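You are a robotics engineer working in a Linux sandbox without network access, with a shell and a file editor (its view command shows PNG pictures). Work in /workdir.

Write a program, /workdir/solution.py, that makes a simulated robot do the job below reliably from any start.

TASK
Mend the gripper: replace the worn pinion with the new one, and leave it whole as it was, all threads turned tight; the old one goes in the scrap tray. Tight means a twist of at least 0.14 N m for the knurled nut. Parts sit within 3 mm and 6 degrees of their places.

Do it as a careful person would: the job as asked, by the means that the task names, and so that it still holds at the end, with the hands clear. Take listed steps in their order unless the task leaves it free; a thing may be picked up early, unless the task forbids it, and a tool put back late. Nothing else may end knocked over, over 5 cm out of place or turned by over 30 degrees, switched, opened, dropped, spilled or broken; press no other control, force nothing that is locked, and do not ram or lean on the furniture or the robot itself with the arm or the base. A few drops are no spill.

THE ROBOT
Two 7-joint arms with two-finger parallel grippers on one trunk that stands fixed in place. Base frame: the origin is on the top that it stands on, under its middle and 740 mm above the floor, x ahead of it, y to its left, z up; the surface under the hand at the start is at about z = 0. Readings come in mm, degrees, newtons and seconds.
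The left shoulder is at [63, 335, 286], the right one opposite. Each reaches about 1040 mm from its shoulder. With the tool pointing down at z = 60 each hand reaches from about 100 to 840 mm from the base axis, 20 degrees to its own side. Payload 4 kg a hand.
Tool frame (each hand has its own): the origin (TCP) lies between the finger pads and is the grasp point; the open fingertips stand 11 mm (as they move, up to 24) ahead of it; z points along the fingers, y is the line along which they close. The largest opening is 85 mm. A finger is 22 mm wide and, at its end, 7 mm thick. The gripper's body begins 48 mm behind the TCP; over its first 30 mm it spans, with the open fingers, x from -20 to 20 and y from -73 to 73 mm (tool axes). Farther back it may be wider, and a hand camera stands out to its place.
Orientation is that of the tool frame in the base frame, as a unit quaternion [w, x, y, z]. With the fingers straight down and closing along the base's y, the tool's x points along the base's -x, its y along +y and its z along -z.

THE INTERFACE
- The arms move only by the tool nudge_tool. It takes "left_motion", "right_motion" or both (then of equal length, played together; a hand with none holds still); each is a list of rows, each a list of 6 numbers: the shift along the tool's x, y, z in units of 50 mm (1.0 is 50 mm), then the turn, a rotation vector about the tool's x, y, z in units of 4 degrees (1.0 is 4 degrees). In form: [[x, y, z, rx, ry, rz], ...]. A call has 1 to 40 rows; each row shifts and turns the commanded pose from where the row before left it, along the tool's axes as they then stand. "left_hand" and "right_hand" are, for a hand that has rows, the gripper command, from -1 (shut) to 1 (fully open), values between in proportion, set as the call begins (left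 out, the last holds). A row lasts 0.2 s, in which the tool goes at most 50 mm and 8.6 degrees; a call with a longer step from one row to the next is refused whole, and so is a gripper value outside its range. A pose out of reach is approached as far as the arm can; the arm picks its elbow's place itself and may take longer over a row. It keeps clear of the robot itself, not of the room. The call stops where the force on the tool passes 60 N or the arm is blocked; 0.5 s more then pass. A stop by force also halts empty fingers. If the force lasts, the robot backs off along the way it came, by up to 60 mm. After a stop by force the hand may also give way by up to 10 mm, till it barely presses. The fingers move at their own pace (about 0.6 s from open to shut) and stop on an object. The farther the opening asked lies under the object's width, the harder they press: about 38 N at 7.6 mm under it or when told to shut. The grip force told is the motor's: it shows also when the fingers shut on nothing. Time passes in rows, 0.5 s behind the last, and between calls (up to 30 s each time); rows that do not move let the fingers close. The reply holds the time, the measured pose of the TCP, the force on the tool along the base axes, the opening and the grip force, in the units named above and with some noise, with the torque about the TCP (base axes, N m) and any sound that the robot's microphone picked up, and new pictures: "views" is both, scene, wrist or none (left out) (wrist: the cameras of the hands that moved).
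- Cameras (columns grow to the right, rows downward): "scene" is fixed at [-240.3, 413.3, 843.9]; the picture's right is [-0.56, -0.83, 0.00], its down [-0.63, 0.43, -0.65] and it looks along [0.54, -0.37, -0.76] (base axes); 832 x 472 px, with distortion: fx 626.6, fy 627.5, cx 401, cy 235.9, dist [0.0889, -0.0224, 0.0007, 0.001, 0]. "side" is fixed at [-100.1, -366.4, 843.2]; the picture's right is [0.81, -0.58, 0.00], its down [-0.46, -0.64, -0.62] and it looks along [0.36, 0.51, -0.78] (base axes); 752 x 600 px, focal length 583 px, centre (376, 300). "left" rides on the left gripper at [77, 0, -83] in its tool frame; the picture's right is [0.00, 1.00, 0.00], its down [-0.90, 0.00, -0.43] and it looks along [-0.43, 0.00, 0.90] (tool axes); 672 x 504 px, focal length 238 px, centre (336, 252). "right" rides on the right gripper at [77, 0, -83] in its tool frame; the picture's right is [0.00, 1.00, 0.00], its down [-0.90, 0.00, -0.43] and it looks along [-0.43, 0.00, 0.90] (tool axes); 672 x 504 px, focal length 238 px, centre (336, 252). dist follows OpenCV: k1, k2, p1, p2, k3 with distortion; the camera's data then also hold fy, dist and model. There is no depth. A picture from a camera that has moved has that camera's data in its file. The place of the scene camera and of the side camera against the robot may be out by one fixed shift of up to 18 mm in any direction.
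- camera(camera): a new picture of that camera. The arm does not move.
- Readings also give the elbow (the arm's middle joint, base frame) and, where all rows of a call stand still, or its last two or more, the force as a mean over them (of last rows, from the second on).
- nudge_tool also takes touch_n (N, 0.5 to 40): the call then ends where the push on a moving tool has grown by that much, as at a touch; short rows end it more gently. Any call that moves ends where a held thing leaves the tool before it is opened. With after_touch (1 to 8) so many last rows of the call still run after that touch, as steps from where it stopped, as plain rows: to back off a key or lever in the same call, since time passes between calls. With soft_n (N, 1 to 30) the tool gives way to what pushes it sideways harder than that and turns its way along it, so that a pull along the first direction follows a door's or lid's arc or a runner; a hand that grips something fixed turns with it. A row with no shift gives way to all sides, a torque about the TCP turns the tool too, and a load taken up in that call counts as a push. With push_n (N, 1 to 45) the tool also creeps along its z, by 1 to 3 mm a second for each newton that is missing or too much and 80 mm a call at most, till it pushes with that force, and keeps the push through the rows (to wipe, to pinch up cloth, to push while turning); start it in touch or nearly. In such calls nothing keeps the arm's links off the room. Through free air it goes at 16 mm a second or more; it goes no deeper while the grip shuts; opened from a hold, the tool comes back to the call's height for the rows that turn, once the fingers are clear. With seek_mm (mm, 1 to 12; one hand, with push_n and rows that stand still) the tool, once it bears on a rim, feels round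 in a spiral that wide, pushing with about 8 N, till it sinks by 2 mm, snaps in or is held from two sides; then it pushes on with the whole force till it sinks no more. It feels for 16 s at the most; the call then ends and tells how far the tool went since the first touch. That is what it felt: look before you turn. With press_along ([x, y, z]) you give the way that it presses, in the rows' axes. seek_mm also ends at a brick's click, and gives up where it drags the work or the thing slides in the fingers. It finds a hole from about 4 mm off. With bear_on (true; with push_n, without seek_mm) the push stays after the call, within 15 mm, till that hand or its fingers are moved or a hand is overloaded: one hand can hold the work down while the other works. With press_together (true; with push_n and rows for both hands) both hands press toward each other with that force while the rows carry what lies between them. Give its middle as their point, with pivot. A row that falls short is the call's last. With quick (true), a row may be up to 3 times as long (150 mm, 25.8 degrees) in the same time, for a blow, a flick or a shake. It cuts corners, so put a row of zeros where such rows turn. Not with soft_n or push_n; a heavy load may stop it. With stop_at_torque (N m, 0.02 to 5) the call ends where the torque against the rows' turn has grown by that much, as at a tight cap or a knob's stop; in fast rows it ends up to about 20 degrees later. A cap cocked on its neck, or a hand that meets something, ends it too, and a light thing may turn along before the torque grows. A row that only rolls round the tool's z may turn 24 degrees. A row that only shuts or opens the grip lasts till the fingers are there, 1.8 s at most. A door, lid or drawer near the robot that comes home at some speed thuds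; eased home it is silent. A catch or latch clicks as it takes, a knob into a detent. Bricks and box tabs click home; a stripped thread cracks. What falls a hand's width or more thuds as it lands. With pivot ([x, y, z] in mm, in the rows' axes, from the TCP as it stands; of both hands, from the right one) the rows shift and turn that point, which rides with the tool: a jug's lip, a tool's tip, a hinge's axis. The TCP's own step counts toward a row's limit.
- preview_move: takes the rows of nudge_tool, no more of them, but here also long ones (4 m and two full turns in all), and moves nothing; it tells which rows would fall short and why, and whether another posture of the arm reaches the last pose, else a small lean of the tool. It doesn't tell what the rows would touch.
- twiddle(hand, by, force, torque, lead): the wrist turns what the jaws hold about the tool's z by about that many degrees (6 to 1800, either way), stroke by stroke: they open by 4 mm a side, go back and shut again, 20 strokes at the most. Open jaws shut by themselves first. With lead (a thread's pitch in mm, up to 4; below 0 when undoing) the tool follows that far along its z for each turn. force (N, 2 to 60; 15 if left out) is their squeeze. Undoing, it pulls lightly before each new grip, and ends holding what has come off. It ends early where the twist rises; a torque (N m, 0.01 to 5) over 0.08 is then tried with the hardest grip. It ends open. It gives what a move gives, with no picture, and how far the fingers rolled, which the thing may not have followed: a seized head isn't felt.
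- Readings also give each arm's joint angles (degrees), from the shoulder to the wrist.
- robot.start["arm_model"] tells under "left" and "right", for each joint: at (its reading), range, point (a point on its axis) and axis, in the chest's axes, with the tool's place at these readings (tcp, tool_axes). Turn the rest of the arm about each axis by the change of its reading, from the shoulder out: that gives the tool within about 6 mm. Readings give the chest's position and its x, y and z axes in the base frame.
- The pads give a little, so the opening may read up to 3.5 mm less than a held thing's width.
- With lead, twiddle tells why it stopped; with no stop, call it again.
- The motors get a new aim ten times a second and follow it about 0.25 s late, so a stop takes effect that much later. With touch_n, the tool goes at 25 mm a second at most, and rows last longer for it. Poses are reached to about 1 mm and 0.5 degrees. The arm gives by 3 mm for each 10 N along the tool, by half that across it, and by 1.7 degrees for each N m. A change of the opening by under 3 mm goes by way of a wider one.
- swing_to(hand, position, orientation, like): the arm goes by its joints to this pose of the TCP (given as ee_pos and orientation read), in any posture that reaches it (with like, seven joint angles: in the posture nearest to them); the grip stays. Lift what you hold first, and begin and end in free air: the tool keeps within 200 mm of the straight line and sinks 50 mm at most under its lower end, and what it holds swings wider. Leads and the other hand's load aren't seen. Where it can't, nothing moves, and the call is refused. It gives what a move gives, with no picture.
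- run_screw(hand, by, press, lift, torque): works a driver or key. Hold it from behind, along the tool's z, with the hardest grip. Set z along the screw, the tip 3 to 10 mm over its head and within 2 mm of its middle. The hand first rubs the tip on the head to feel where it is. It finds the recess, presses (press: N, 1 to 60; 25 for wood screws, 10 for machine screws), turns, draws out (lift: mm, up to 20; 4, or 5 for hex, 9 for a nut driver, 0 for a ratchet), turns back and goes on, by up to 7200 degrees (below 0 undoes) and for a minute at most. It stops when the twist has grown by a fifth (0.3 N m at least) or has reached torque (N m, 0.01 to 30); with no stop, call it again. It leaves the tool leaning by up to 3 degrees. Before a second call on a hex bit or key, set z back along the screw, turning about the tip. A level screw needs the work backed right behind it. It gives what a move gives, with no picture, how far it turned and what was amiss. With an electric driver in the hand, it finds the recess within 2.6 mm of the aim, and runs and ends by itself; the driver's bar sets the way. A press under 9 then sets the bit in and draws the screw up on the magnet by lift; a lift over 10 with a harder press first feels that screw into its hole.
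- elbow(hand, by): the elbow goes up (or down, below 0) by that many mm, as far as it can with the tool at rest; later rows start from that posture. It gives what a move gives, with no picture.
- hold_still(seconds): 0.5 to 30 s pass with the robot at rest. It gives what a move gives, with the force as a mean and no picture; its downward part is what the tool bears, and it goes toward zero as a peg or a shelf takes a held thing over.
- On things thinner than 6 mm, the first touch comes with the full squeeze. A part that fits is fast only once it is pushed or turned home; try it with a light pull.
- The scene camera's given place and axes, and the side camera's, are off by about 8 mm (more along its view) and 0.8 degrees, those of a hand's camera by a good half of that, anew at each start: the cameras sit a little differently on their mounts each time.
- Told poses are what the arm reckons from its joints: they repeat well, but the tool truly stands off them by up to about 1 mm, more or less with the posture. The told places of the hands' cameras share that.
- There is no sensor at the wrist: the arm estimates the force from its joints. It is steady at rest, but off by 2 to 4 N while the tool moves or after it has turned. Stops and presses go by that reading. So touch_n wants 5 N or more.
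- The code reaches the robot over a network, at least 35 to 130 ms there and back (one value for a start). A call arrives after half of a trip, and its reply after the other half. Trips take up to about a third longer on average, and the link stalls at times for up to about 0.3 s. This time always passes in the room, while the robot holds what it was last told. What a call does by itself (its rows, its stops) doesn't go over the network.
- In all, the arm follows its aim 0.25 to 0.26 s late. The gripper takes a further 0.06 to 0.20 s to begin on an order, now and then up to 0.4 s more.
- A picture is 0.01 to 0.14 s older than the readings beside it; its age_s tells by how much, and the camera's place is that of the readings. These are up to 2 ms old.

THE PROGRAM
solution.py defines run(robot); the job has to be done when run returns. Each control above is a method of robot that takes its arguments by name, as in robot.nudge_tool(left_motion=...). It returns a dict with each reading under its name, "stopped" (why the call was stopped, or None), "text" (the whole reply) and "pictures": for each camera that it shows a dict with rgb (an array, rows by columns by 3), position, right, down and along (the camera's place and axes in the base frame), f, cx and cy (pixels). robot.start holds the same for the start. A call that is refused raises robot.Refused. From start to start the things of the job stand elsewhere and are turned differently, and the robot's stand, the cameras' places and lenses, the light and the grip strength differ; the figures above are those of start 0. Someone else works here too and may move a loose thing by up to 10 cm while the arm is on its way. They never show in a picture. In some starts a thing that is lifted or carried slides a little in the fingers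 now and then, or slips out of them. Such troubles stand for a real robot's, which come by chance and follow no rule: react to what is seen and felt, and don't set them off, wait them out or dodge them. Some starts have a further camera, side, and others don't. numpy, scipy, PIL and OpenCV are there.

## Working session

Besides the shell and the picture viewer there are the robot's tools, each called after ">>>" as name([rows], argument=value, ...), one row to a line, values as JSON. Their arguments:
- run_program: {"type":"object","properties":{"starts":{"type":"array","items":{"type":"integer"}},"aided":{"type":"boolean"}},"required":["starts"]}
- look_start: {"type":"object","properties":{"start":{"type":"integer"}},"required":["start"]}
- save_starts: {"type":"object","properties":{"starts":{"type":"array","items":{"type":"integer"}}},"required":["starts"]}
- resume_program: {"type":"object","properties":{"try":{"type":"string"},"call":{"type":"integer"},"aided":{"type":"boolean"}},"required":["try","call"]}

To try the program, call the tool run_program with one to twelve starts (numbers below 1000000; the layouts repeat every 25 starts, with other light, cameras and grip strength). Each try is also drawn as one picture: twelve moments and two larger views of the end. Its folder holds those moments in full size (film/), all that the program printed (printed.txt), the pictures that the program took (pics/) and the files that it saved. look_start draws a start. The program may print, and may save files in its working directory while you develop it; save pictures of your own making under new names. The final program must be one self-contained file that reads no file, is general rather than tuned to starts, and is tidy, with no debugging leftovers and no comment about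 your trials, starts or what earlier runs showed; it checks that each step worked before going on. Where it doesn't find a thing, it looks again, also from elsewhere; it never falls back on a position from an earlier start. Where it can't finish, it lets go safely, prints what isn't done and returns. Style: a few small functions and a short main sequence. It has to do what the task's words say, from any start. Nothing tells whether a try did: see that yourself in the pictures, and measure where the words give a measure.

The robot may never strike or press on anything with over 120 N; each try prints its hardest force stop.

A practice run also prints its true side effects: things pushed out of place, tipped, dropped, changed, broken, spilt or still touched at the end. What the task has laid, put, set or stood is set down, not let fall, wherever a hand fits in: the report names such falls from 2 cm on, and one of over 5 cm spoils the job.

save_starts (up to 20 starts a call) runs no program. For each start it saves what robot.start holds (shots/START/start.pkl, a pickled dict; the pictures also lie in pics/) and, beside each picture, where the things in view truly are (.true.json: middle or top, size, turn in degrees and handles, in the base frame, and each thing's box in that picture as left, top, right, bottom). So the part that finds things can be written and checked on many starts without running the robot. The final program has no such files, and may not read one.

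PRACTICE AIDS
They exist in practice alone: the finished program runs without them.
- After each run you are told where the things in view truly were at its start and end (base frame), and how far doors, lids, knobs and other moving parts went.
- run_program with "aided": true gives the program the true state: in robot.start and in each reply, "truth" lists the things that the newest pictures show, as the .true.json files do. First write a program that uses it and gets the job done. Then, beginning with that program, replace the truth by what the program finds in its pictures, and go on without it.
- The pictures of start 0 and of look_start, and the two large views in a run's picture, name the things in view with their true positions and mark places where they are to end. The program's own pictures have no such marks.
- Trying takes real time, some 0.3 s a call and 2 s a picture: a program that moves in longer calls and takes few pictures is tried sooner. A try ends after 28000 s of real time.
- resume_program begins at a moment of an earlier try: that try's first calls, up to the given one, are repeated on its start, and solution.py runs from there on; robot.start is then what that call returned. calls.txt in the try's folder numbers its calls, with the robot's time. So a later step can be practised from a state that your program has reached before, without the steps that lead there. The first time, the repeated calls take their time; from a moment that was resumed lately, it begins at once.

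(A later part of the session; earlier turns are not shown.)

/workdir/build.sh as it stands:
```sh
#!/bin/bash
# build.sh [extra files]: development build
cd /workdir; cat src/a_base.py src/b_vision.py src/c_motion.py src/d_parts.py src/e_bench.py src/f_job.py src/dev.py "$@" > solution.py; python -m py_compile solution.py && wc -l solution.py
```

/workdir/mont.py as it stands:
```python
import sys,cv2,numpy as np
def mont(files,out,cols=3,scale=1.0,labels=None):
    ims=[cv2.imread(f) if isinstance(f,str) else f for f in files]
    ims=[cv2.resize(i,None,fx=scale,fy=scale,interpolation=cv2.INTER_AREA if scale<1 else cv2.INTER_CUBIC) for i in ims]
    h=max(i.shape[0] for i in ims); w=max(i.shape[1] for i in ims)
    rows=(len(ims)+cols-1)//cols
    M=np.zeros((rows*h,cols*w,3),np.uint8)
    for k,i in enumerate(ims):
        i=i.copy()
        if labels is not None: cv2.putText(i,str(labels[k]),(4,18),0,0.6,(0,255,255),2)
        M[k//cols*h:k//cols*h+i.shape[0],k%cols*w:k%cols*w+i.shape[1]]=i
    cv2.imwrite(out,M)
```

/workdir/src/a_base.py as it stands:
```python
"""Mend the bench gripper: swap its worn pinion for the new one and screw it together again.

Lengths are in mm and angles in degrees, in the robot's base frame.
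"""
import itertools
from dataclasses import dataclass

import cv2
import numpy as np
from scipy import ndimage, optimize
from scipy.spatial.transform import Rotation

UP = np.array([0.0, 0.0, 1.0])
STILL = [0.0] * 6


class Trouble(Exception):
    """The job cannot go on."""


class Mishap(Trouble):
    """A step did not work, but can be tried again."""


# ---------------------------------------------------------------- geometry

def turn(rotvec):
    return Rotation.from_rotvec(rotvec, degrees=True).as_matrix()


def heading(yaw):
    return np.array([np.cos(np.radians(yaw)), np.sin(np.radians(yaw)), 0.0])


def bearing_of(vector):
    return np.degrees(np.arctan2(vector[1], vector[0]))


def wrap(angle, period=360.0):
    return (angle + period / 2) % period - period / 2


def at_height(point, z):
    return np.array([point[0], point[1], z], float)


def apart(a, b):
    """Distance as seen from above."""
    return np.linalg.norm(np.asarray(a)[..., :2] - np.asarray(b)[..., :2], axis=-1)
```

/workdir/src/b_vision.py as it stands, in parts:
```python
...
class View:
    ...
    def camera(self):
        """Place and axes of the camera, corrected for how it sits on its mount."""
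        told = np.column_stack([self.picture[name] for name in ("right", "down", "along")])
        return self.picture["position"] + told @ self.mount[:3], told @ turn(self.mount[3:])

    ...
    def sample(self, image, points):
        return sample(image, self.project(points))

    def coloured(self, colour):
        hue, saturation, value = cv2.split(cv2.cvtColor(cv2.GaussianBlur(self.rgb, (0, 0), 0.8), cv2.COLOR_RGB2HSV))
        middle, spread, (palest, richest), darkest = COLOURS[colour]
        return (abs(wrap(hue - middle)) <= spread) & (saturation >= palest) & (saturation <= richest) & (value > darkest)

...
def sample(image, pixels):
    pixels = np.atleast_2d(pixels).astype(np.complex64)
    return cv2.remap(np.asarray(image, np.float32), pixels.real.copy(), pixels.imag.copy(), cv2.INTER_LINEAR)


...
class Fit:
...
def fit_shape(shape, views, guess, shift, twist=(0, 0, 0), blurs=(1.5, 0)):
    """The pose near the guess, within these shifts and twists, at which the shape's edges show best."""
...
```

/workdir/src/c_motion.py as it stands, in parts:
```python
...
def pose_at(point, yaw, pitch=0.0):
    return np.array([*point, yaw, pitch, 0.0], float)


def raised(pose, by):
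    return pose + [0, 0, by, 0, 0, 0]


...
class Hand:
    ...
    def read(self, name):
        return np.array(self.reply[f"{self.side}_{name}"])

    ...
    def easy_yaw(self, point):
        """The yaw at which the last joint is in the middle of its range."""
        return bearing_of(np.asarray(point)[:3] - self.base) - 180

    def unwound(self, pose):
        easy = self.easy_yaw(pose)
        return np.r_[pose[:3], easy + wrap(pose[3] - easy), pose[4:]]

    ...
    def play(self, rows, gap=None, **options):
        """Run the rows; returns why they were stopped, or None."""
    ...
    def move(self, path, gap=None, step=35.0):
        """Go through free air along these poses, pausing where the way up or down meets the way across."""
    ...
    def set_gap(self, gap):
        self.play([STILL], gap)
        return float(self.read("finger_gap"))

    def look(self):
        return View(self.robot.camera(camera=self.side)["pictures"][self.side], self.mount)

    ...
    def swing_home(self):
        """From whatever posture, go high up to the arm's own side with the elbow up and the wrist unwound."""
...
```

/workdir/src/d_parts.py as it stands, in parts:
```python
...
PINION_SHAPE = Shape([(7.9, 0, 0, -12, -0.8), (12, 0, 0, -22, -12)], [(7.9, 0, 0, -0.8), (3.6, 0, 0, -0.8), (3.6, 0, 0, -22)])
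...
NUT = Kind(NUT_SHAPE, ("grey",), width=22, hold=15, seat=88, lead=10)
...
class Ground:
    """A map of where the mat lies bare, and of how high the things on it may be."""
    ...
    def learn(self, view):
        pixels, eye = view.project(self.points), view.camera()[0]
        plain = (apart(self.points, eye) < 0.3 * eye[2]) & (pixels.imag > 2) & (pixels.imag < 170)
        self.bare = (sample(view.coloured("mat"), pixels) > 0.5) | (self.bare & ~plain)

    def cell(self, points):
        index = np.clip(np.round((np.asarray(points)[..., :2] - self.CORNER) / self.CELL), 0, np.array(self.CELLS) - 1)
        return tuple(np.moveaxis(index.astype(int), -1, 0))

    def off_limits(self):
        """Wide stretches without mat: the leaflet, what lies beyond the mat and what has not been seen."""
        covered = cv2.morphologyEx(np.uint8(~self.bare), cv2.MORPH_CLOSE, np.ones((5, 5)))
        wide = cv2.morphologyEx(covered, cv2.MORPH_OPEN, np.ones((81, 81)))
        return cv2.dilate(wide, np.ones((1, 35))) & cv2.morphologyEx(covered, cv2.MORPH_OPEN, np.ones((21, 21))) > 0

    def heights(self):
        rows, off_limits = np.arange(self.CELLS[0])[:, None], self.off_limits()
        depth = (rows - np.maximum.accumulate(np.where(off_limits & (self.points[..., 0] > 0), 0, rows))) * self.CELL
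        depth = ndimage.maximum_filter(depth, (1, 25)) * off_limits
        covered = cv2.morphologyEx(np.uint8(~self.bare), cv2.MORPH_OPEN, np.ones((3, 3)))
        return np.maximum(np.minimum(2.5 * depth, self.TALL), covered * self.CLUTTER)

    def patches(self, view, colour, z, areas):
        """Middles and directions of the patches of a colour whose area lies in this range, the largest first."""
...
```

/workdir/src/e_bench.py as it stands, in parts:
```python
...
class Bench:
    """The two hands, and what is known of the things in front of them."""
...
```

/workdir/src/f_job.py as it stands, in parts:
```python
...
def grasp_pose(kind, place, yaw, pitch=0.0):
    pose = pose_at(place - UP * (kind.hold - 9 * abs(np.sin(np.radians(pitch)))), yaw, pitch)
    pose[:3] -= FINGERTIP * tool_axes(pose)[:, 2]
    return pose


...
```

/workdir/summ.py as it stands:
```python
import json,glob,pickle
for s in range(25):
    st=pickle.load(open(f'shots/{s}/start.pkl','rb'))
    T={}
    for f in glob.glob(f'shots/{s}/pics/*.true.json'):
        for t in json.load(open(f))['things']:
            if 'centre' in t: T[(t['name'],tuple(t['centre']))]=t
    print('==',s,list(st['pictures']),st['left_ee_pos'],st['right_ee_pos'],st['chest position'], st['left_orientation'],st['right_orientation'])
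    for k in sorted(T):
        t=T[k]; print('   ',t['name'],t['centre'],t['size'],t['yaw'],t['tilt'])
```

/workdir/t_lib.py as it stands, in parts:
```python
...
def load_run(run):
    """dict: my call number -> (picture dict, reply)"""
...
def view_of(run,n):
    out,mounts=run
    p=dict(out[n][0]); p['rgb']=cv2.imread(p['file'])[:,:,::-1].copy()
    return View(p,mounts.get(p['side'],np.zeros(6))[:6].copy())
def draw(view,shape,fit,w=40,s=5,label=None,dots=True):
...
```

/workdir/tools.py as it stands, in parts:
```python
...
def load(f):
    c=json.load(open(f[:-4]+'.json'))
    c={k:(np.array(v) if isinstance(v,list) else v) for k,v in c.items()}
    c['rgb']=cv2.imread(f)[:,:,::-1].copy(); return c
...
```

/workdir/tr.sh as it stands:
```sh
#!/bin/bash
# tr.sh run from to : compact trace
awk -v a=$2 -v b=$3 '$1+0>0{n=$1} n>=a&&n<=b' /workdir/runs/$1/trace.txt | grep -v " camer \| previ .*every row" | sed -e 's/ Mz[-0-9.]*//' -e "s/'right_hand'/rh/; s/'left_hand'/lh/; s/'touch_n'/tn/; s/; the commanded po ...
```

```bash
cd /workdir; W=250 ./tr.sh 014_start8 231 243; echo; W=250 ./tr.sh 014_start10 200 216; echo; W=250 ./tr.sh 014_start12 214 221; W=250 ./tr.sh 014_start12 494 499;  W=250 ./tr.sh 014_start10 273 278; grep -n "seek\|first touch" runs/014_start1[02]/trace.txt runs/014_start8/trace.txt | sed 's/.*J\[//' | cut -c1-330
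```

```text
231 r5 {tn: 15} t542.9 [24.8,106.4,58.6] [-85.1,-0.1,-0.2] F[0.2,1.7,-1.6] g16.0/29.2 <pinion rel[-0.5,1.3,27.6] tilt0>
233 r12  t546.4 [190.9,57.8,99.1] [-82.0,0.3,-0.2] F[0.6,0.0,0.8] g16.0/29.5 <pinion rel[0.1,0.2,27.1] tilt0>
   # seen_at new pinion [190.84, 57.86, 85.1] [-0.65, 1.12, 0.0] 0.39 TRUE [191.0, 58.0, 72.0] yaw 93.0 tilt 0
235 r20 {tn: 6.0} t552.0 [191.3,57.9,64.3] [-81.9,0.3,-0.2] F[0.1,-0.3,-0.8] g16.0/29.8 STOP stopped in row 20 (right hand): the force on the tool changed by as much as was asked; the commanded pose now  <pinion rel[-0.1,0.8,27.3] tilt0>
   # slide_on new pinion [191.52, 57.87, 62.0, -82.19, 0.0, 0.0] 2.3
236 r3 {'push_n': 7,'seek_mm': 3} t559.1 [190.5,57.6,64.1] [-82.3,0.5,0.4] F[1.0,0.2,-1.6] g16.0/29.4 STOP stopped in row 3 (right hand): it sank and bears again,or is held from two sides; the commanded pose is now t !the right tool went since the fi
237 r9  t562.8 [191.1,57.3,102.2] [-82.3,0.2,0.1] F[-0.1,-0.3,-3.8] g16.0/29.5 <pinion rel[-0.5,0.8,27.2] tilt0>
239 r11  t566.3 [191.4,209.6,51.5] [-104.7,0.0,0.2] F[0.5,0.4,-2.1] g16.0/29.7 <pinion rel[-0.4,0.7,27.5] tilt1>
240 r11 {tn: 5} t568.9 [191.6,209.5,38.3] [-104.7,-0.1,0.2] F[-0.8,-0.6,0.4] g16.0/29.7 STOP stopped in row 9 (right hand): the force on the tool changed by as much as was asked; the commanded pose now l <pinion rel[-0.1,1.4,27.3] tilt0>
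   # set_down new pinion [192.0, 210.0, 0.0] 2.3
241 r1 {rh: -0.32} t570.3 [191.6,209.5,38.3] [-104.7,-0.1,0.2] F[-0.7,-0.2,0.8] g28.8/0.1
242 r4  t572.0 [191.8,209.4,82.9] [-104.7,0.0,0.2] F[-1.0,0.5,-0.2] g28.8/0.0
   # seen_at new pinion [192.0, 210.0, 22.0] [-0.16, -0.47, 0.0] 0.51 TRUE [193.0, 209.0, 11.0] yaw 69.0 tilt 0
   # MISHAP new pinion it does not go on

   # locate new pinion [115.65, 220.64, 21.8] [115.3, 220.42, 22.05] 0.74 0.55 TRUE [116.0, 221.0, 11.0] yaw -149.0 tilt 0
201 previ r9  right hand would fall short: row 2,3,4,5,6,7,8,9 (row 2: the arm would meet the robot's body; short by 2.0 mm and 9.0 degrees; no clear posture
202 previ r14  right hand would fall short: row 12,13,14 (row 12: the arm would meet the other arm; short by 5.0 mm and 0.0 degrees; no clear posture reaches the l
203 previ r16  right hand would fall short: row 14,15,16 (row 14: the arm would meet the other arm; short by 7.0 mm and 0.0 degrees; no clear posture reaches the l
204 previ r10  right hand would fall short: row 2,3,4,5,6,7,8,9,10 (row 2: the arm would meet the robot's body; short by 2.0 mm and 8.0 degrees; another post
206 r22 {rh: -0.29} t500.8 [116.9,221.4,57.4] [-124.4,0.0,0.0] F[1.3,-1.4,0.7] g30.0/0.0
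207 r5 {tn: 8} t502.6 [116.9,220.6,38.3] [-124.4,-0.2,0.0] F[0.3,0.9,-0.2] g30.0/0.1
208 r1 {rh: -0.84} t504.7 [116.8,220.9,38.7] [-124.4,0.0,0.0] F[-0.5,0.5,-0.8] g14.8/35.6 <pinion rel[-1.2,-0.2,27.7] tilt1>
209 r5 {tn: 15} t506.6 [117.0,221.7,58.4] [-124.4,0.1,-0.1] F[1.6,0.5,-0.7] g14.8/35.5 <pinion rel[-1.2,-0.4,27.4] tilt1>
211 r9  t509.6 [212.5,73.8,99.8] [-142.8,-0.3,-0.3] F[0.6,0.6,-1.5] g14.8/35.8 <pinion rel[-0.8,0.5,27.8] tilt1>
   # seen_at new pinion [212.4, 73.83, 85.8] [0.31, 0.54, 0.0] 0.39 TRUE [211.0, 74.0, 72.0] yaw -167.0 tilt 1
213 r20 {tn: 6.0} t512.8 [212.7,74.1,94.3] [-142.8,0.3,-0.3] F[0.5,0.1,2.3] g14.8/35.6 STOP stopped in row 6 (right hand): the force on the tool changed by as much as was asked; the commanded pose now l <pinion rel[-0.8,-0.2,27.3] tilt1>
   # slide_on new pinion [211.41, 73.45, 62.0, -142.82, 0.0, 0.0] 32.3
214 r3 {'push_n': 7,'seek_mm': 3} t521.5 [212.0,72.8,64.3] [-142.7,1.1,-1.0] F[0.8,1.1,0.6] g14.8/35.9 STOP stopped in row 3 (right hand): it sank and bears again,or is held from two sides; the commanded pose is now t !the right tool went since the f
215 r9  t524.2 [211.7,73.7,102.1] [-142.7,0.0,-0.1] F[0.4,-1.3,0.7] g14.8/35.6 <pinion rel[-1.0,0.2,27.1] tilt1>

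215 r12  t520.6 [167.3,20.4,86.4] [-95.1,0.2,-0.0] F[1.5,-1.2,-0.1] g20.8/42.9 <ball bearing rel[0.5,-0.3,20.4] tilt0>
   # seen_at bearing [167.3, 20.45, 68.9] [0.08, 0.41, 0.0] 0.34 TRUE [167.0, 21.0, 66.0] yaw -60.0 tilt 0
217 r9 {tn: 6.0} t523.8 [167.4,20.5,80.5] [-94.9,0.1,-0.1] F[-0.6,0.7,0.4] g20.8/43.1 STOP stopped in row 5 (right hand): the force on the tool changed by as much as was asked; the commanded pose now l <ball bearing rel[0.4,-0.4,20.5] tilt0>
   # slide_on bearing [166.63, 20.65, 72.5, -95.26, 0.0, 0.0] 8.0
218 r3 {'push_n': 7,'seek_mm': 3} t526.5 [166.6,20.6,72.7] [-95.1,0.2,-0.0] F[-0.1,0.9,0.4] g20.8/43.0 STOP stopped in row 3 (right hand): it sank and bears again,or is held from two sides; the commanded pose is now t !the right tool went since the f
219 r1 {rh: -0.27} t527.7 [166.6,20.7,72.7] [-95.1,0.2,-0.0] F[0.5,1.2,0.3] g30.7/0.0
220 r4  t529.3 [166.4,20.1,117.3] [-94.9,0.2,-0.0] F[-1.0,0.1,-2.2] g30.7/0.0
   # seen_at bearing [166.63, 20.65, 55.0] [0.88, 0.69, 0.0] 0.4 TRUE [167.0, 21.0, 52.0] yaw -60.0 tilt 0
494 r9  t856.9 [197.8,39.1,111.8] [-110.6,0.1,-0.1] F[0.0,-0.3,-0.3] g21.3/43.4 <knurled nut rel[-0.0,0.3,22.8] tilt0>
   # seen_at nut [197.79, 39.11, 103.8] [-0.08, 0.28, 0.0] 0.31 TRUE [198.0, 39.0, 90.0] yaw -126.0 tilt 0
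496 r7 {tn: 6.0} t859.8 [198.3,40.4,104.6] [-110.6,0.1,-0.1] F[-0.1,0.5,0.8] g21.3/43.7 STOP stopped in row 6 (right hand): the force on the tool changed by as much as was asked; the commanded pose now l <knurled nut rel[-0.5,-0.1,22.6] tilt0>
   # slide_on nut [198.75, 39.0, 101.7, -110.59, 0.0, 0.0] 2.9
497 r3 {'push_n': 7,'seek_mm': 3} t868.8 [197.7,38.3,101.5] [-111.0,0.8,0.0] F[-0.5,-0.5,1.3] g21.3/43.8 STOP stopped in row 3 (right hand): it sank and bears again,or is held from two sides; the commanded pose is now t !the right tool went since the
498 r2  t870.0 [197.9,38.6,101.5] [-110.6,0.1,0.1] F[-1.9,-3.2,3.6] g21.3/43.1 <knurled nut rel[0.4,-0.1,22.5] tilt0>
499 r1 {rh: -0.69} t871.0 [197.9,38.6,101.5] [-110.7,-0.0,0.3] F[-2.0,-3.4,5.0] g21.3/43.4 <knurled nut rel[0.4,-0.1,22.5] tilt0>
273 r11  t621.1 [211.8,73.1,104.4] [-142.7,0.0,0.0] F[-3.0,0.0,-0.7] g29.5/44.0 <bearing bridge rel[0.1,0.2,22.4] tilt1>
   # seen_at bridge [211.8, 73.1, 90.9] [-0.65, -0.15, 0.0] 0.46 TRUE [212.0, 73.0, 82.0] yaw -108.0 tilt 1
275 r12 {tn: 6.0} t625.3 [211.6,73.8,85.9] [-142.7,-0.0,0.1] F[0.6,-1.5,-0.9] g29.5/44.3 STOP stopped in row 12 (right hand): the force on the tool changed by as much as was asked; the commanded pose now  <ball bearing rel[-0.9,0.2,33.9] tilt0> <bear
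   # slide_on bridge [211.41, 73.45, 83.5, -142.82, 0.0, 0.0] 2.4
276 r3 {'push_n': 7,'seek_mm': 3} t633.1 [211.4,72.0,83.4] [-142.6,1.0,-0.9] F[2.5,-1.7,1.1] g29.5/44.4 STOP stopped in row 3 (right hand): it sank and bears again,or is held from two sides; the commanded pose is now t !the right tool went since the 
277 r1 {rh: -0.08} t634.3 [211.4,71.9,83.4] [-142.6,1.0,-0.9] F[2.2,-2.0,1.2] g39.2/0.0
278 r4  t635.9 [211.6,72.0,128.4] [-142.6,1.0,-0.9] F[2.1,-0.9,0.0] g39.2/0.0
59,36,-14,109,14,35,-45] STOP stopped in row 3 (right hand): it sank and bears again,or is held from two sides; the commanded pose is now t !the right tool went since the first touch: [-0.2,-1.4,0.0] <pinion rel[-0.4,0.3,27.3] tilt1>
80,33,15,109,-14,38,-18] STOP stopped in row 3 (right hand): it sank and bears again,or is held from two sides; the commanded pose is now t !the right tool went since the first touch: [-0.8,-1.9,0.0] <ball bearing rel[0.5,0.0,31.4] tilt0> <bearing bridge rel[-0.7,0.1,22.4] tilt1>
75,29,3,120,-3,30,15] STOP stopped in row 3 (right hand): it sank and bears again,or is held from two sides; the commanded pose is now t !the right tool went since the first touch: [-0.2,-0.1,-7.5] <ball bearing rel[0.4,0.4,20.7] tilt0>
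66,28,-5,114,4,37,-4] STOP stopped in row 3 (right hand): it sank and bears again,or is held from two sides; the commanded pose is now t !the right tool went since the first touch: [-0.4,-1.8,-2.9] <knurled nut rel[0.4,0.0,22.5] tilt0>
51,38,-30,112,31,37,-2] STOP stopped in row 3 (right hand): it sank and bears again,or is held from two sides; the commanded pose is now t !the right tool went since the first touch: [-0.8,-0.4,-0.1] <pinion rel[-1.1,1.2,27.1] tilt0>
```

```bash
cd /workdir; python - <<'E'
from t_lib import *
r9=load_run('014_start9')
vs=[view_of(r9,n) for n in (42,50)]
g=Fit(np.array([98,229,22.]),np.eye(3))
ims=[]
for v in vs:
    f=fit_shape(PINION_SHAPE,[v],g,(4,4,0)); print(f.place,f.match, v.camera()[0])
    ims.append(draw(v,PINION_SHAPE,g))
f=fit_shape(PINION_SHAPE,vs,g,(4,4,4)); print(f.place,f.match)
cv2.imwrite('v/m.png',np.hstack(ims))
log=pickle.load(open('runs/014_start8/log.pkl','rb'))
for n,name,k,r,p in log:
    if n in (235,236,240): print(n,r['stopped'])
E
```

```text
[ 97.8  228.88  22.  ] 0.6293556476978993 [165.45 186.43 155.61]
[ 97.77 228.67  22.  ] 0.2850966140046755 [ 67.96 233.06 175.28]
[ 97.79 228.71  22.07] 0.4529322447212087
235 stopped in row 20 (right hand): the force on the tool changed by as much as was asked; the commanded pose now lies on the row's line, as far along as the tool got
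236 stopped in row 3 (right hand): it sank and bears again, or is held from two sides; the commanded pose is now the measured one
240 stopped in row 9 (right hand): the force on the tool changed by as much as was asked; the commanded pose now lies on the row's line, as far along as the tool got
```

View /workdir/v/m.png

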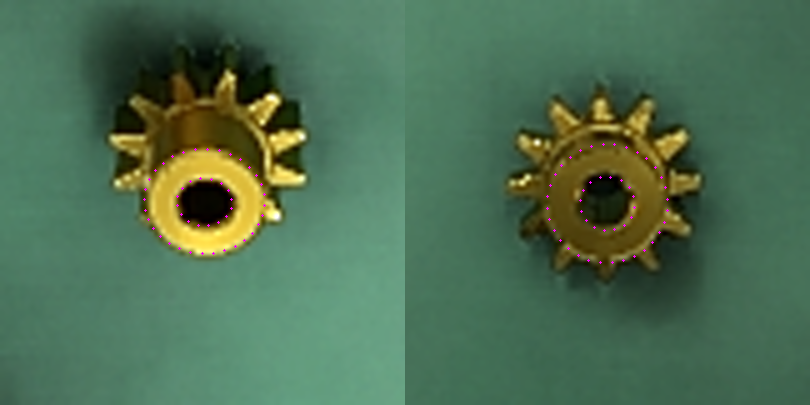

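```bash
cd /workdir; cat > x_torque.py <<'E'
def experiment(robot):
    bench=Bench(robot)
    for h in ('left','right'): bench.hands[h].swing_home()
    hand=bench.hand
    p=pose_at((200,0,330),hand.easy_yaw((200,0,0))); hand.move([p]); hand.look()
    nuts=[t for t in robot.truth if t['name']=='knurled nut']
    for i,t in enumerate(nuts):
        c=np.array(t['centre']); top=c+15*UP
        pose=grasp_pose(NUT,top,hand.easy_yaw(top)+110)
        hand.move([raised(pose,40)],32); hand.look(); hand.move([pose],32,step=10)
        def yaw(): return min([u for u in robot.truth if u['name']=='knurled nut'],key=lambda u:apart(u['centre'],c))
        r=robot.hold_still(seconds=1); m0=r['right_moment'][2]
        hand.set_gap(0)
        out=[]
        for k in range(22):
            hand.play([[0,0,0,0,0,10/4]]+[STILL]*3)
            out.append((10*(k+1),round(hand.reply['right_moment'][2]-m0,2),yaw()['yaw']-t['yaw']))
            if 'crack' in hand.reply['text']: print('crack',k); break
        print(m0,out)
        hand.set_gap(32); print('open',robot.hold_still(seconds=1)['right_moment'][2]-m0, yaw())
        hand.aim=hand.pose(); hand.move([raised(hand.aim,40)])
        break
E
./build.sh x_torque.py
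```

```text
1101 solution.py
```

>>> run_program(starts=[4,33], aided=true)

```text
start 4: the program ran to its end; ended at 65 s after 36 calls; force stops 0; side effects: none; picture: runs/015_start4/film.png
truly, at the start (base frame, mm): gripper housing middle [238.0, 39.0, 34.0], turned -74.0 degrees; finger rack middle [234.0, 28.0, 52.0], turned -74.0 degrees; finger rack middle [241.0, 51.0, 52.0], turned 106.0 degrees; pinion middle [124.0, 96.0, 11.0], turned 12.0 degrees; bearing bridge middle [238.0, 39.0, 61.0], turned -74.0 degrees; knurled nut middle [202.0, 29.0, 73.0], turned -74.0 degrees; knurled nut middle [273.0, 49.0, 73.0], turned -74.0 degrees; worn pinion middle [238.0, 39.0, 37.0], turned -74.0 degrees; scrap tray top [200.0, -170.0, 4.0], turned 90.0 degrees; leaflet middle [464.0, 52.0, 133.0], turned -94.0 degrees; scrap tray middle [200.0, -170.0, 8.0], turned -90.0 degrees; spares dish middle [200.0, 320.0, 8.0], turned -90.0 degrees
truly, at the end (base frame, mm): gripper housing middle [238.0, 39.0, 34.0], turned -74.0 degrees; finger rack middle [234.0, 28.0, 52.0], turned -74.0 degrees; finger rack middle [241.0, 51.0, 52.0], turned 106.0 degrees; pinion middle [124.0, 96.0, 11.0], turned 12.0 degrees; bearing bridge middle [238.0, 39.0, 61.0], turned -74.0 degrees; knurled nut middle [202.0, 29.0, 73.0], turned -112.0 degrees; knurled nut middle [273.0, 49.0, 73.0], turned -74.0 degrees; worn pinion middle [238.0, 39.0, 37.0], turned -74.0 degrees; scrap tray top [200.0, -170.0, 4.0], turned 90.0 degrees; scrap tray middle [200.0, -170.0, 8.0], turned -90.0 degrees; leaflet middle [464.0, 52.0, 133.0], turned -94.0 degrees; spares dish middle [200.0, 320.0, 8.0], turned -90.0 degrees
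0.0 [(10, 0.09, -10.0), (20, 0.07, -20.0), (30, 0.25, -29.0), (40, 0.37, -34.0), (50, 0.16, -35.0), (60, 0.13, -35.0), (70, 0.43, -35.0), (80, 0.21, -35.0), (90, 0.12, -35.0), (100, 0.49, -36.0), (110, 0.06, -36.0), (120, 0.0, -36.0), (130, 0.38, -36.0), (140, 0.43, -37.0), (150, 0.09, -37.0), (160, 0.41, -37.0), (170, 0.37, -37.0), (180, 0.17, -37.0), (190, 0.48, -38.0), (200, 0.34, -38.0), (210, 0.14, -38.0), (220, 0.39, -38.0)]
open -0.02 {'name': 'knurled nut', 'centre': [202.0, 29.0, 73.0], 'size': [22.0, 22.0, 30.0], 'yaw': -112.0, 'tilt': 0, 'foot_top_z': [58.0, 88.0]}
real 66 sim 65.1 calls 36

start 33: the program ran to its end; ended at 63 s after 36 calls; force stops 0; side effects: none; picture: runs/015_start33/film.png
truly, at the start (base frame, mm): gripper housing middle [192.0, 58.0, 34.0], turned -117.0 degrees; finger rack middle [182.0, 52.0, 52.0], turned -117.0 degrees; finger rack middle [202.0, 63.0, 52.0], turned 63.0 degrees; pinion middle [26.0, 106.0, 11.0], turned 90.0 degrees; bearing bridge middle [192.0, 58.0, 61.0], turned -117.0 degrees; knurled nut middle [159.0, 74.0, 73.0], turned -117.0 degrees; knurled nut middle [225.0, 41.0, 73.0], turned -117.0 degrees; worn pinion middle [192.0, 58.0, 37.0], turned -117.0 degrees; scrap tray top [200.0, -170.0, 4.0], turned 90.0 degrees; leaflet middle [457.0, -12.0, 133.0], turned -100.0 degrees; spares dish middle [200.0, 320.0, 8.0], turned -90.0 degrees; scrap tray middle [200.0, -170.0, 8.0], turned -90.0 degrees
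truly, at the end (base frame, mm): gripper housing middle [192.0, 58.0, 34.0], turned -117.0 degrees; finger rack middle [182.0, 52.0, 52.0], turned -117.0 degrees; finger rack middle [202.0, 63.0, 52.0], turned 63.0 degrees; pinion middle [26.0, 106.0, 11.0], turned 90.0 degrees; bearing bridge middle [192.0, 58.0, 61.0], turned -117.0 degrees; knurled nut middle [159.0, 74.0, 73.0], turned -155.0 degrees; knurled nut middle [225.0, 41.0, 73.0], turned -117.0 degrees; worn pinion middle [192.0, 58.0, 37.0], turned -117.0 degrees; scrap tray top [200.0, -170.0, 4.0], turned 90.0 degrees; scrap tray middle [200.0, -170.0, 8.0], turned -90.0 degrees; spares dish middle [200.0, 320.0, 8.0], turned -90.0 degrees; leaflet middle [457.0, -12.0, 133.0], turned -100.0 degrees
0.06 [(10, -0.07, -10.0), (20, 0.0, -20.0), (30, 0.07, -24.0), (40, -0.05, -24.0), (50, 0.11, -29.0), (60, 0.11, -34.0), (70, -0.02, -34.0), (80, -0.02, -34.0), (90, 0.01, -35.0), (100, -0.02, -35.0), (110, -0.15, -35.0), (120, -0.11, -35.0), (130, -0.25, -36.0), (140, -0.21, -36.0), (150, -0.1, -36.0), (160, -0.15, -36.0), (170, -0.35, -36.0), (180, 0.07, -37.0), (190, -0.09, -37.0), (200, -0.16, -37.0), (210, -0.12, -37.0), (220, -0.2, -37.0)]
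open -0.28 {'name': 'knurled nut', 'centre': [159.0, 74.0, 73.0], 'size': [22.0, 22.0, 30.0], 'yaw': -155.0, 'tilt': 0, 'foot_top_z': [58.0, 88.0]}
real 66 sim 63.4 calls 36
```

```bash
cd /workdir; cat > x_torque.py <<'E'
def experiment(robot):
    bench=Bench(robot)
    for h in ('left','right'): bench.hands[h].swing_home()
    hand=bench.hand
    p=pose_at((200,0,330),hand.easy_yaw((200,0,0))); hand.move([p]); hand.look()
    nuts=[t for t in robot.truth if t['name']=='knurled nut']
    for i,t in enumerate(nuts):
        c=np.array(t['centre']); top=c+15*UP
        pose=grasp_pose(NUT,top,hand.easy_yaw(top))
        hand.move([raised(pose,40)],32); hand.look()
        def yaw(): return round(wrap(min([u for u in robot.truth if u['name']=='knurled nut'],key=lambda u:apart(u['centre'],c))['yaw']-t['yaw']))
        out=[]
        for torque in ((0.1,0.14,0.22) if i==0 else (0.22,0.3,0.4)):
            hand.move([hand.unwound(pose)-[0,0,0,60,0,0]],32,step=10)
            hand.set_gap(0); hand.move([hand.aim+[0,0,0,120,0,0]]); y0=yaw()
            hand.set_gap(30); hand.move([hand.unwound(pose)])
            hand.reply=robot.twiddle(hand='right',by=900,lead=1.0,torque=torque); hand.aim=hand.pose()
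            out.append((torque,y0,yaw(),(hand.reply['stopped'] or '')[-40:],'crack' in hand.reply['text']))
        hand.move([hand.unwound(pose)+[0,0,0,45,0,0]],32); hand.set_gap(0); f=hand.read('finger_force'); hand.move([hand.aim-[0,0,0,90,0,0]])
        print(out,'slip at',yaw(),'grip',f,'crack' in hand.reply['text'])
        hand.set_gap(32); hand.move([raised(hand.aim,40)])
E
./build.sh x_torque.py
```

```text
1100 solution.py
```

>>> run_program(starts=[4,33,61,87], aided=true)

```text
start 4: the program ran to its end; ended at 199 s after 56 calls; force stops 0; side effects: none; picture: runs/016_start4/film.png
truly, at the start (base frame, mm): gripper housing middle [238.0, 39.0, 34.0], turned -74.0 degrees; finger rack middle [234.0, 28.0, 52.0], turned -74.0 degrees; finger rack middle [241.0, 51.0, 52.0], turned 106.0 degrees; pinion middle [124.0, 96.0, 11.0], turned 12.0 degrees; bearing bridge middle [238.0, 39.0, 61.0], turned -74.0 degrees; knurled nut middle [202.0, 29.0, 73.0], turned -74.0 degrees; knurled nut middle [273.0, 49.0, 73.0], turned -74.0 degrees; worn pinion middle [238.0, 39.0, 37.0], turned -74.0 degrees; scrap tray top [200.0, -170.0, 4.0], turned 90.0 degrees; leaflet middle [464.0, 52.0, 133.0], turned -94.0 degrees; scrap tray middle [200.0, -170.0, 8.0], turned -90.0 degrees; spares dish middle [200.0, 320.0, 8.0], turned -90.0 degrees
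truly, at the end (base frame, mm): gripper housing middle [237.0, 39.0, 34.0], turned -74.0 degrees; finger rack middle [234.0, 27.0, 52.0], turned -74.0 degrees; finger rack middle [241.0, 50.0, 52.0], turned 106.0 degrees; pinion middle [124.0, 96.0, 11.0], turned 12.0 degrees; bearing bridge middle [237.0, 39.0, 61.0], turned -74.0 degrees; knurled nut middle [202.0, 29.0, 73.0], turned -109.0 degrees; knurled nut middle [273.0, 49.0, 73.0], turned -111.0 degrees; worn pinion middle [237.0, 39.0, 37.0], turned -74.0 degrees; scrap tray top [200.0, -170.0, 4.0], turned 90.0 degrees; leaflet middle [464.0, 52.0, 133.0], turned -94.0 degrees; scrap tray middle [200.0, -170.0, 8.0], turned -90.0 degrees; spares dish middle [200.0, 320.0, 8.0], turned -90.0 degrees
[(0.1, 120, -8, 't the wrist rose to the torque asked for', False), (0.14, 113, -13, 't the wrist rose to the torque asked for', False), (0.22, 106, -28, 't the wrist rose to the torque asked for', False)] slip at -35 grip 40.3 False
[(0.22, 120, -26, 't the wrist rose to the torque asked for', False), (0.3, 89, -32, 't the wrist rose to the torque asked for', False), (0.4, 87, -36, 't the wrist rose to the torque asked for', False)] slip at -37 grip 40.8 False
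real 268 sim 198.6 calls 56

start 33: the program ran to its end; ended at 201 s after 56 calls; force stops 0; side effects: none; picture: runs/016_start33/film.png
truly, at the start (base frame, mm): gripper housing middle [192.0, 58.0, 34.0], turned -117.0 degrees; finger rack middle [182.0, 52.0, 52.0], turned -117.0 degrees; finger rack middle [202.0, 63.0, 52.0], turned 63.0 degrees; pinion middle [26.0, 106.0, 11.0], turned 90.0 degrees; bearing bridge middle [192.0, 58.0, 61.0], turned -117.0 degrees; knurled nut middle [159.0, 74.0, 73.0], turned -117.0 degrees; knurled nut middle [225.0, 41.0, 73.0], turned -117.0 degrees; worn pinion middle [192.0, 58.0, 37.0], turned -117.0 degrees; scrap tray top [200.0, -170.0, 4.0], turned 90.0 degrees; leaflet middle [457.0, -12.0, 133.0], turned -100.0 degrees; spares dish middle [200.0, 320.0, 8.0], turned -90.0 degrees; scrap tray middle [200.0, -170.0, 8.0], turned -90.0 degrees
truly, at the end (base frame, mm): gripper housing middle [192.0, 57.0, 34.0], turned -117.0 degrees; finger rack middle [182.0, 51.0, 52.0], turned -117.0 degrees; finger rack middle [203.0, 63.0, 52.0], turned 63.0 degrees; pinion middle [26.0, 106.0, 11.0], turned 90.0 degrees; bearing bridge middle [192.0, 57.0, 61.0], turned -117.0 degrees; knurled nut middle [159.0, 74.0, 73.0], turned -153.0 degrees; knurled nut middle [225.0, 40.0, 73.0], turned -153.0 degrees; worn pinion middle [192.0, 57.0, 37.0], turned -117.0 degrees; scrap tray top [200.0, -170.0, 4.0], turned 90.0 degrees; leaflet middle [457.0, -12.0, 133.0], turned -100.0 degrees; scrap tray middle [200.0, -170.0, 8.0], turned -90.0 degrees; spares dish middle [200.0, 320.0, 8.0], turned -90.0 degrees
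[(0.1, 120, -7, 't the wrist rose to the torque asked for', False), (0.14, 114, -14, 't the wrist rose to the torque asked for', False), (0.22, 106, -22, 't the wrist rose to the torque asked for', False)] slip at -35 grip 39.0 False
[(0.22, 120, -18, 't the wrist rose to the torque asked for', False), (0.3, 104, -29, 't the wrist rose to the torque asked for', False), (0.4, 77, -35, 't the wrist rose to the torque asked for', False)] slip at -36 grip 39.1 False
real 288 sim 200.8 calls 56

start 61: the program ran to its end; ended at 215 s after 56 calls; force stops 0; side effects: none; picture: runs/016_start61/film.png
truly, at the start (base frame, mm): gripper housing middle [198.0, -13.0, 34.0], turned -94.0 degrees; finger rack middle [190.0, -22.0, 52.0], turned -94.0 degrees; finger rack middle [205.0, -3.0, 52.0], turned 86.0 degrees; pinion middle [77.0, 57.0, 11.0], turned -145.0 degrees; bearing bridge middle [197.0, -13.0, 61.0], turned -94.0 degrees; knurled nut middle [161.0, -10.0, 73.0], turned -94.0 degrees; knurled nut middle [234.0, -16.0, 73.0], turned -94.0 degrees; worn pinion middle [197.0, -13.0, 37.0], turned -94.0 degrees; scrap tray top [200.0, -270.0, 4.0], turned 90.0 degrees; leaflet middle [382.0, -157.0, 133.0], turned -92.0 degrees; scrap tray middle [200.0, -270.0, 8.0], turned -90.0 degrees
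truly, at the end (base frame, mm): gripper housing middle [198.0, -13.0, 34.0], turned -95.0 degrees; finger rack middle [190.0, -22.0, 52.0], turned -95.0 degrees; finger rack middle [205.0, -3.0, 52.0], turned 85.0 degrees; pinion middle [77.0, 57.0, 11.0], turned -145.0 degrees; bearing bridge middle [198.0, -13.0, 61.0], turned -95.0 degrees; knurled nut middle [161.0, -10.0, 73.0], turned -131.0 degrees; knurled nut middle [235.0, -16.0, 73.0], turned -132.0 degrees; worn pinion middle [198.0, -13.0, 37.0], turned -95.0 degrees; scrap tray top [200.0, -270.0, 4.0], turned 90.0 degrees; leaflet middle [382.0, -157.0, 133.0], turned -92.0 degrees; spares dish middle [200.0, 220.0, 8.0], turned -90.0 degrees; scrap tray middle [200.0, -270.0, 8.0], turned -90.0 degrees
[(0.1, 120, -9, 't the wrist rose to the torque asked for', False), (0.14, 112, -10, 't the wrist rose to the torque asked for', False), (0.22, 111, -21, 't the wrist rose to the torque asked for', False)] slip at -37 grip 43.6 False
[(0.22, 119, -34, 't the wrist rose to the torque asked for', False), (0.3, 79, -31, 't the wrist rose to the torque asked for', False), (0.4, 79, -37, 't the wrist rose to the torque asked for', False)] slip at -38 grip 44.2 False
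real 301 sim 214.6 calls 56

start 87: the program ran to its end; ended at 224 s after 56 calls; force stops 0; side effects: none; picture: runs/016_start87/film.png
truly, at the start (base frame, mm): gripper housing middle [166.0, 21.0, 34.0], turned -60.0 degrees; finger rack middle [166.0, 9.0, 52.0], turned -60.0 degrees; finger rack middle [167.0, 33.0, 52.0], turned 120.0 degrees; pinion middle [130.0, 185.0, 15.0], turned 16.0 degrees; bearing bridge middle [166.0, 21.0, 61.0], turned -60.0 degrees; knurled nut middle [134.0, 2.0, 73.0], turned -60.0 degrees; knurled nut middle [199.0, 39.0, 73.0], turned -60.0 degrees; worn pinion middle [166.0, 21.0, 37.0], turned -60.0 degrees; scrap tray top [200.0, -270.0, 4.0], turned 90.0 degrees; leaflet middle [425.0, -24.0, 133.0], turned -81.0 degrees; scrap tray middle [200.0, -270.0, 8.0], turned -90.0 degrees; spares dish middle [153.0, 226.0, 8.0], turned -90.0 degrees
truly, at the end (base frame, mm): gripper housing middle [167.0, 21.0, 34.0], turned -60.0 degrees; finger rack middle [166.0, 9.0, 52.0], turned -60.0 degrees; finger rack middle [168.0, 32.0, 52.0], turned 120.0 degrees; pinion middle [130.0, 185.0, 15.0], turned 16.0 degrees; bearing bridge middle [167.0, 21.0, 61.0], turned -60.0 degrees; knurled nut middle [135.0, 2.0, 73.0], turned -95.0 degrees; knurled nut middle [199.0, 39.0, 73.0], turned -97.0 degrees; worn pinion middle [167.0, 21.0, 37.0], turned -60.0 degrees; scrap tray top [200.0, -270.0, 4.0], turned 90.0 degrees; leaflet middle [425.0, -24.0, 133.0], turned -81.0 degrees; spares dish middle [153.0, 226.0, 8.0], turned -90.0 degrees; scrap tray middle [200.0, -270.0, 8.0], turned -90.0 degrees
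[(0.1, 120, -5, 't the wrist rose to the torque asked for', False), (0.14, 116, -8, 't the wrist rose to the torque asked for', False), (0.22, 113, -24, 't the wrist rose to the torque asked for', False)] slip at -35 grip 37.0 False
[(0.22, 118, -26, 't the wrist rose to the torque asked for', False), (0.3, 85, -28, 't the wrist rose to the torque asked for', False), (0.4, 84, -37, 't the wrist rose to the torque asked for', False)] slip at -37 grip 36.9 False
real 330 sim 223.7 calls 56
```

```bash
cd /workdir; python - <<'E'
from t_lib import *
r6=load_run('014_start6'); r8=load_run('014_start8')
g=Ground(); vs=[view_of(r6,n) for n in (7,10,13)]
for v in vs: g.learn(v)
im=np.dstack([g.off_limits()*255,g.bare*120,np.clip(g.heights(),0,255)]).astype(np.uint8)
cv2.circle(im,tuple(int(a) for a in g.cell([57,242]))[::-1],10,(255,255,255),1)
for v in vs:
    m=v.sample(v.coloured('gold'),g.points+15*UP)>0.5
    print([ (np.round(p.place[:2]).tolist()) for p in g.patches(v,'gold',15,(80,1500))], m[g.cell([57,242])[0]-10:g.cell([57,242])[0]+10,g.cell([57,242])[1]-10:g.cell([57,242])[1]+10].sum()*4)
im=cv2.resize(im[::-1,::-1],(672,504))
ns=[n for n in r8[0] if n<=184]
a=[cv2.imread(r8[0][n][0]['file']) for n in ns[-2:]]
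cv2.imwrite('v/m.png',np.vstack([np.hstack(a),np.hstack([im,cv2.imread(r6[0][7][0]['file'])])]))
t=json.load(open(glob.glob('shots/0/pics/*scene.true.json')[0]))
for x in (t if isinstance(t,list) else t['things']): 
    if 'tray' in x['name'] or 'dish' in x['name'] or 'housing' in x['name'] or 'rack' in x['name']: print({k:v for k,v in x.items() if k!='box'})
E
```

```text
[[59.0, 240.0]] 600
[[59.0, 241.0]] 516
[[60.0, 243.0], [161.0, 64.0]] 496
{'name': 'gripper housing', 'centre': [216.0, 82.0, 34.0], 'size': [170.0, 110.0, 67.0], 'yaw': -49.0, 'tilt': 0, 'foot_top_z': [0.0, 67.0]}
{'name': 'finger rack', 'centre': [217.0, 71.0, 52.0], 'size': [72.0, 29.0, 52.0], 'yaw': -49.0, 'tilt': 0, 'foot_top_z': [26.0, 78.0]}
{'name': 'finger rack', 'centre': [214.0, 94.0, 52.0], 'size': [72.0, 29.0, 52.0], 'yaw': 131.0, 'tilt': 0, 'foot_top_z': [26.0, 78.0]}
{'name': 'scrap tray', 'top': [200.0, -170.0, 4.0], 'size': [120.0, 90.0], 'yaw': 90.0}
{'name': 'scrap tray', 'centre': [200.0, -170.0, 8.0], 'size': [130.0, 100.0, 16.0], 'yaw': -90.0, 'tilt': 0, 'foot_top_z': [0.0, 16.0]}
{'name': 'spares dish', 'centre': [200.0, 320.0, 8.0], 'size': [130.0, 100.0, 16.0], 'yaw': -90.0, 'tilt': 0, 'foot_top_z': [0.0, 16.0]}
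```

View /workdir/v/m.png

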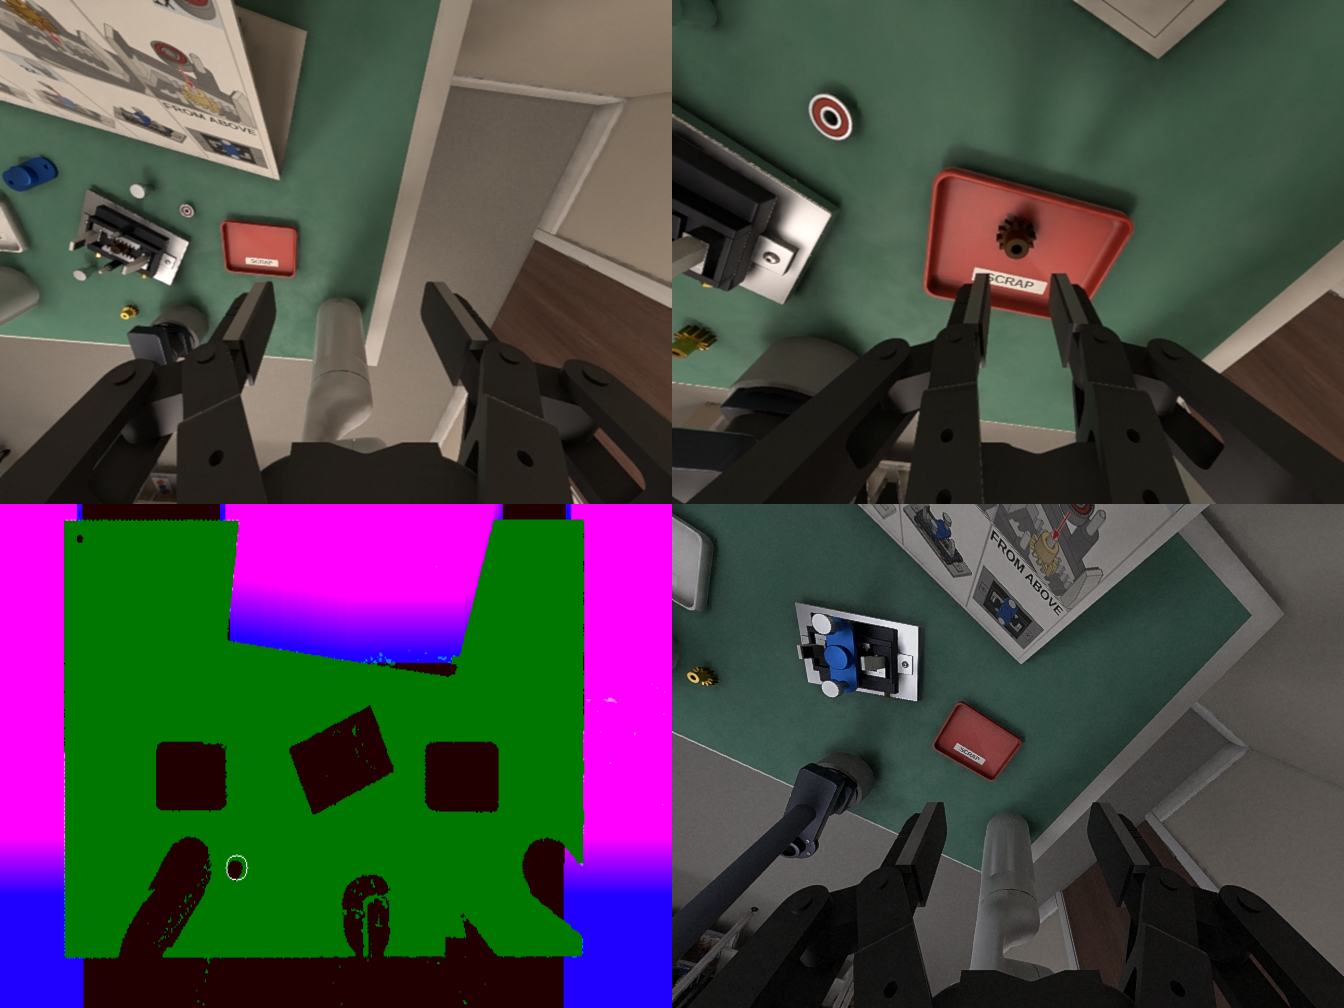

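```bash
cd /workdir; J=1 W=240 ./tr.sh 014_start6 34 46 | cut -c1-240; python summ.py 2>/dev/null | head -30 | cut -c1-200
```

```text
   # lid [220.88, 45.92, 76.65] 23.69 0.52
36 r6 {rh: 1.0} t103.8 [188.2,49.4,135.4] [176.2,0.2,0.1] F[-3.9,-0.6,-2.4] g85.1/0.0 J[64,26,-11,110,7,45,-82]
   # lid [224.39, 44.45, 76.99] 23.62 0.5
   # calibration [-5.63, -2.25, 6.43, 0.24, 0.54, -0.14, 224.35, 48.68, 24.04] [0.39, 0.37, 0.37, -0.45, -0.05, 0.03, 0.23, 0.09, -0.01, -0.06, 0.47, 0.29, -0.13, -0.36, -0.44, -0.16, -0.55, -0.87, -0.26, -0.18, 0.6, -0.03, 0.22, 0.29, 0.51
39 r11 {rh: 0.65} t110.2 [250.8,29.1,325.6] [-117.7,0.2,-0.0] F[-3.9,-0.9,-2.1] g70.4/0.0 J[43,15,-25,87,7,79,-6]
42 r5 {rh: 0.65} t113.2 [200.1,129.2,324.3] [-106.7,-15.0,0.1] F[-2.9,0.2,-1.6] g70.1/0.1 J[62,38,-26,54,13,105,-10]
45 r10 {rh: 0.65} t117.9 [161.7,63.1,124.9] [-105.2,0.1,-0.1] F[-4.1,-1.0,-0.8] g70.4/0.0 J[57,30,-26,109,18,45,-17]
== 0 ['scene', 'right', 'left', 'side'] [496.7, 418.5, 305.3] [373.8, -42.3, 328.4] [0.1, -0.1, 285.8] [0.0, -0.001, 1.0, 0.0] [0.0, -0.001, 1.0, 0.0]
    bearing bridge [216.0, 82.0, 61.0] [34.0, 94.0, 18.0] -49.0 0
    finger rack [214.0, 94.0, 52.0] [72.0, 29.0, 52.0] 131.0 0
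    finger rack [217.0, 71.0, 52.0] [72.0, 29.0, 52.0] -49.0 0
    gripper housing [216.0, 82.0, 34.0] [170.0, 110.0, 67.0] -49.0 0
    knurled nut [188.0, 58.0, 73.0] [22.0, 22.0, 30.0] -49.0 0
    knurled nut [244.0, 107.0, 73.0] [22.0, 22.0, 30.0] -49.0 0
    leaflet [466.0, 99.0, 133.0] [420.0, 193.0, 265.0] -80.0 0
    pinion [31.0, 81.0, 11.0] [28.0, 28.0, 22.0] 100.0 0
    scrap tray [200.0, -170.0, 8.0] [130.0, 100.0, 16.0] -90.0 0
    spares dish [200.0, 320.0, 8.0] [130.0, 100.0, 16.0] -90.0 0
    worn pinion [216.0, 82.0, 37.0] [28.0, 28.0, 22.0] -49.0 0
== 1 ['scene', 'right', 'left', 'side'] [459.0, 359.8, 314.3] [374.2, -38.6, 289.9] [0.0, 0.0, 285.8] [0.0, -0.001, 1.0, 0.0] [0.0, 0.0, 1.0, 0.0]
    bearing bridge [162.0, 69.0, 61.0] [34.0, 94.0, 18.0] -97.0 0
    finger rack [154.0, 60.0, 52.0] [72.0, 29.0, 52.0] -97.0 0
    finger rack [170.0, 78.0, 52.0] [72.0, 29.0, 52.0] 83.0 0
    gripper housing [162.0, 69.0, 34.0] [170.0, 110.0, 67.0] -97.0 0
    knurled nut [125.0, 73.0, 73.0] [22.0, 22.0, 30.0] -97.0 0
    knurled nut [199.0, 64.0, 73.0] [22.0, 22.0, 30.0] -97.0 0
    leaflet [430.0, 1.0, 133.0] [420.0, 193.0, 265.0] -89.0 0
    pinion [284.0, 13.0, 11.0] [28.0, 28.0, 22.0] 133.0 0
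    scrap tray [200.0, -170.0, 8.0] [130.0, 100.0, 16.0] -90.0 0
    spares dish [200.0, 320.0, 8.0] [130.0, 100.0, 16.0] -90.0 0
    worn pinion [162.0, 69.0, 37.0] [28.0, 28.0, 22.0] -97.0 0
== 2 ['scene', 'right', 'left', 'side'] [463.1, 284.5, 269.1] [369.3, -71.6, 359.0] [0.0, 0.1, 285.8] [0.0, 0.0, 1.0, 0.0] [0.0, 0.0, 1.0, 0.0]
    bearing bridge [245.0, 78.0, 61.0] [34.0, 94.0, 18.0] -99.0 0
    finger rack [237.0, 70.0, 52.0] [72.0, 29.0, 52.0] -99.0 0
    finger rack [253.0, 87.0, 52.0] [72.0, 29.0, 52.0] 82.0 0
    gripper housing [245.0, 78.0, 34.0] [170.0, 110.0, 67.0] -99.0 0
    knurled nut [208.0, 84.0, 73.0] [22.0, 22.0, 30.0] -99.0 0
```

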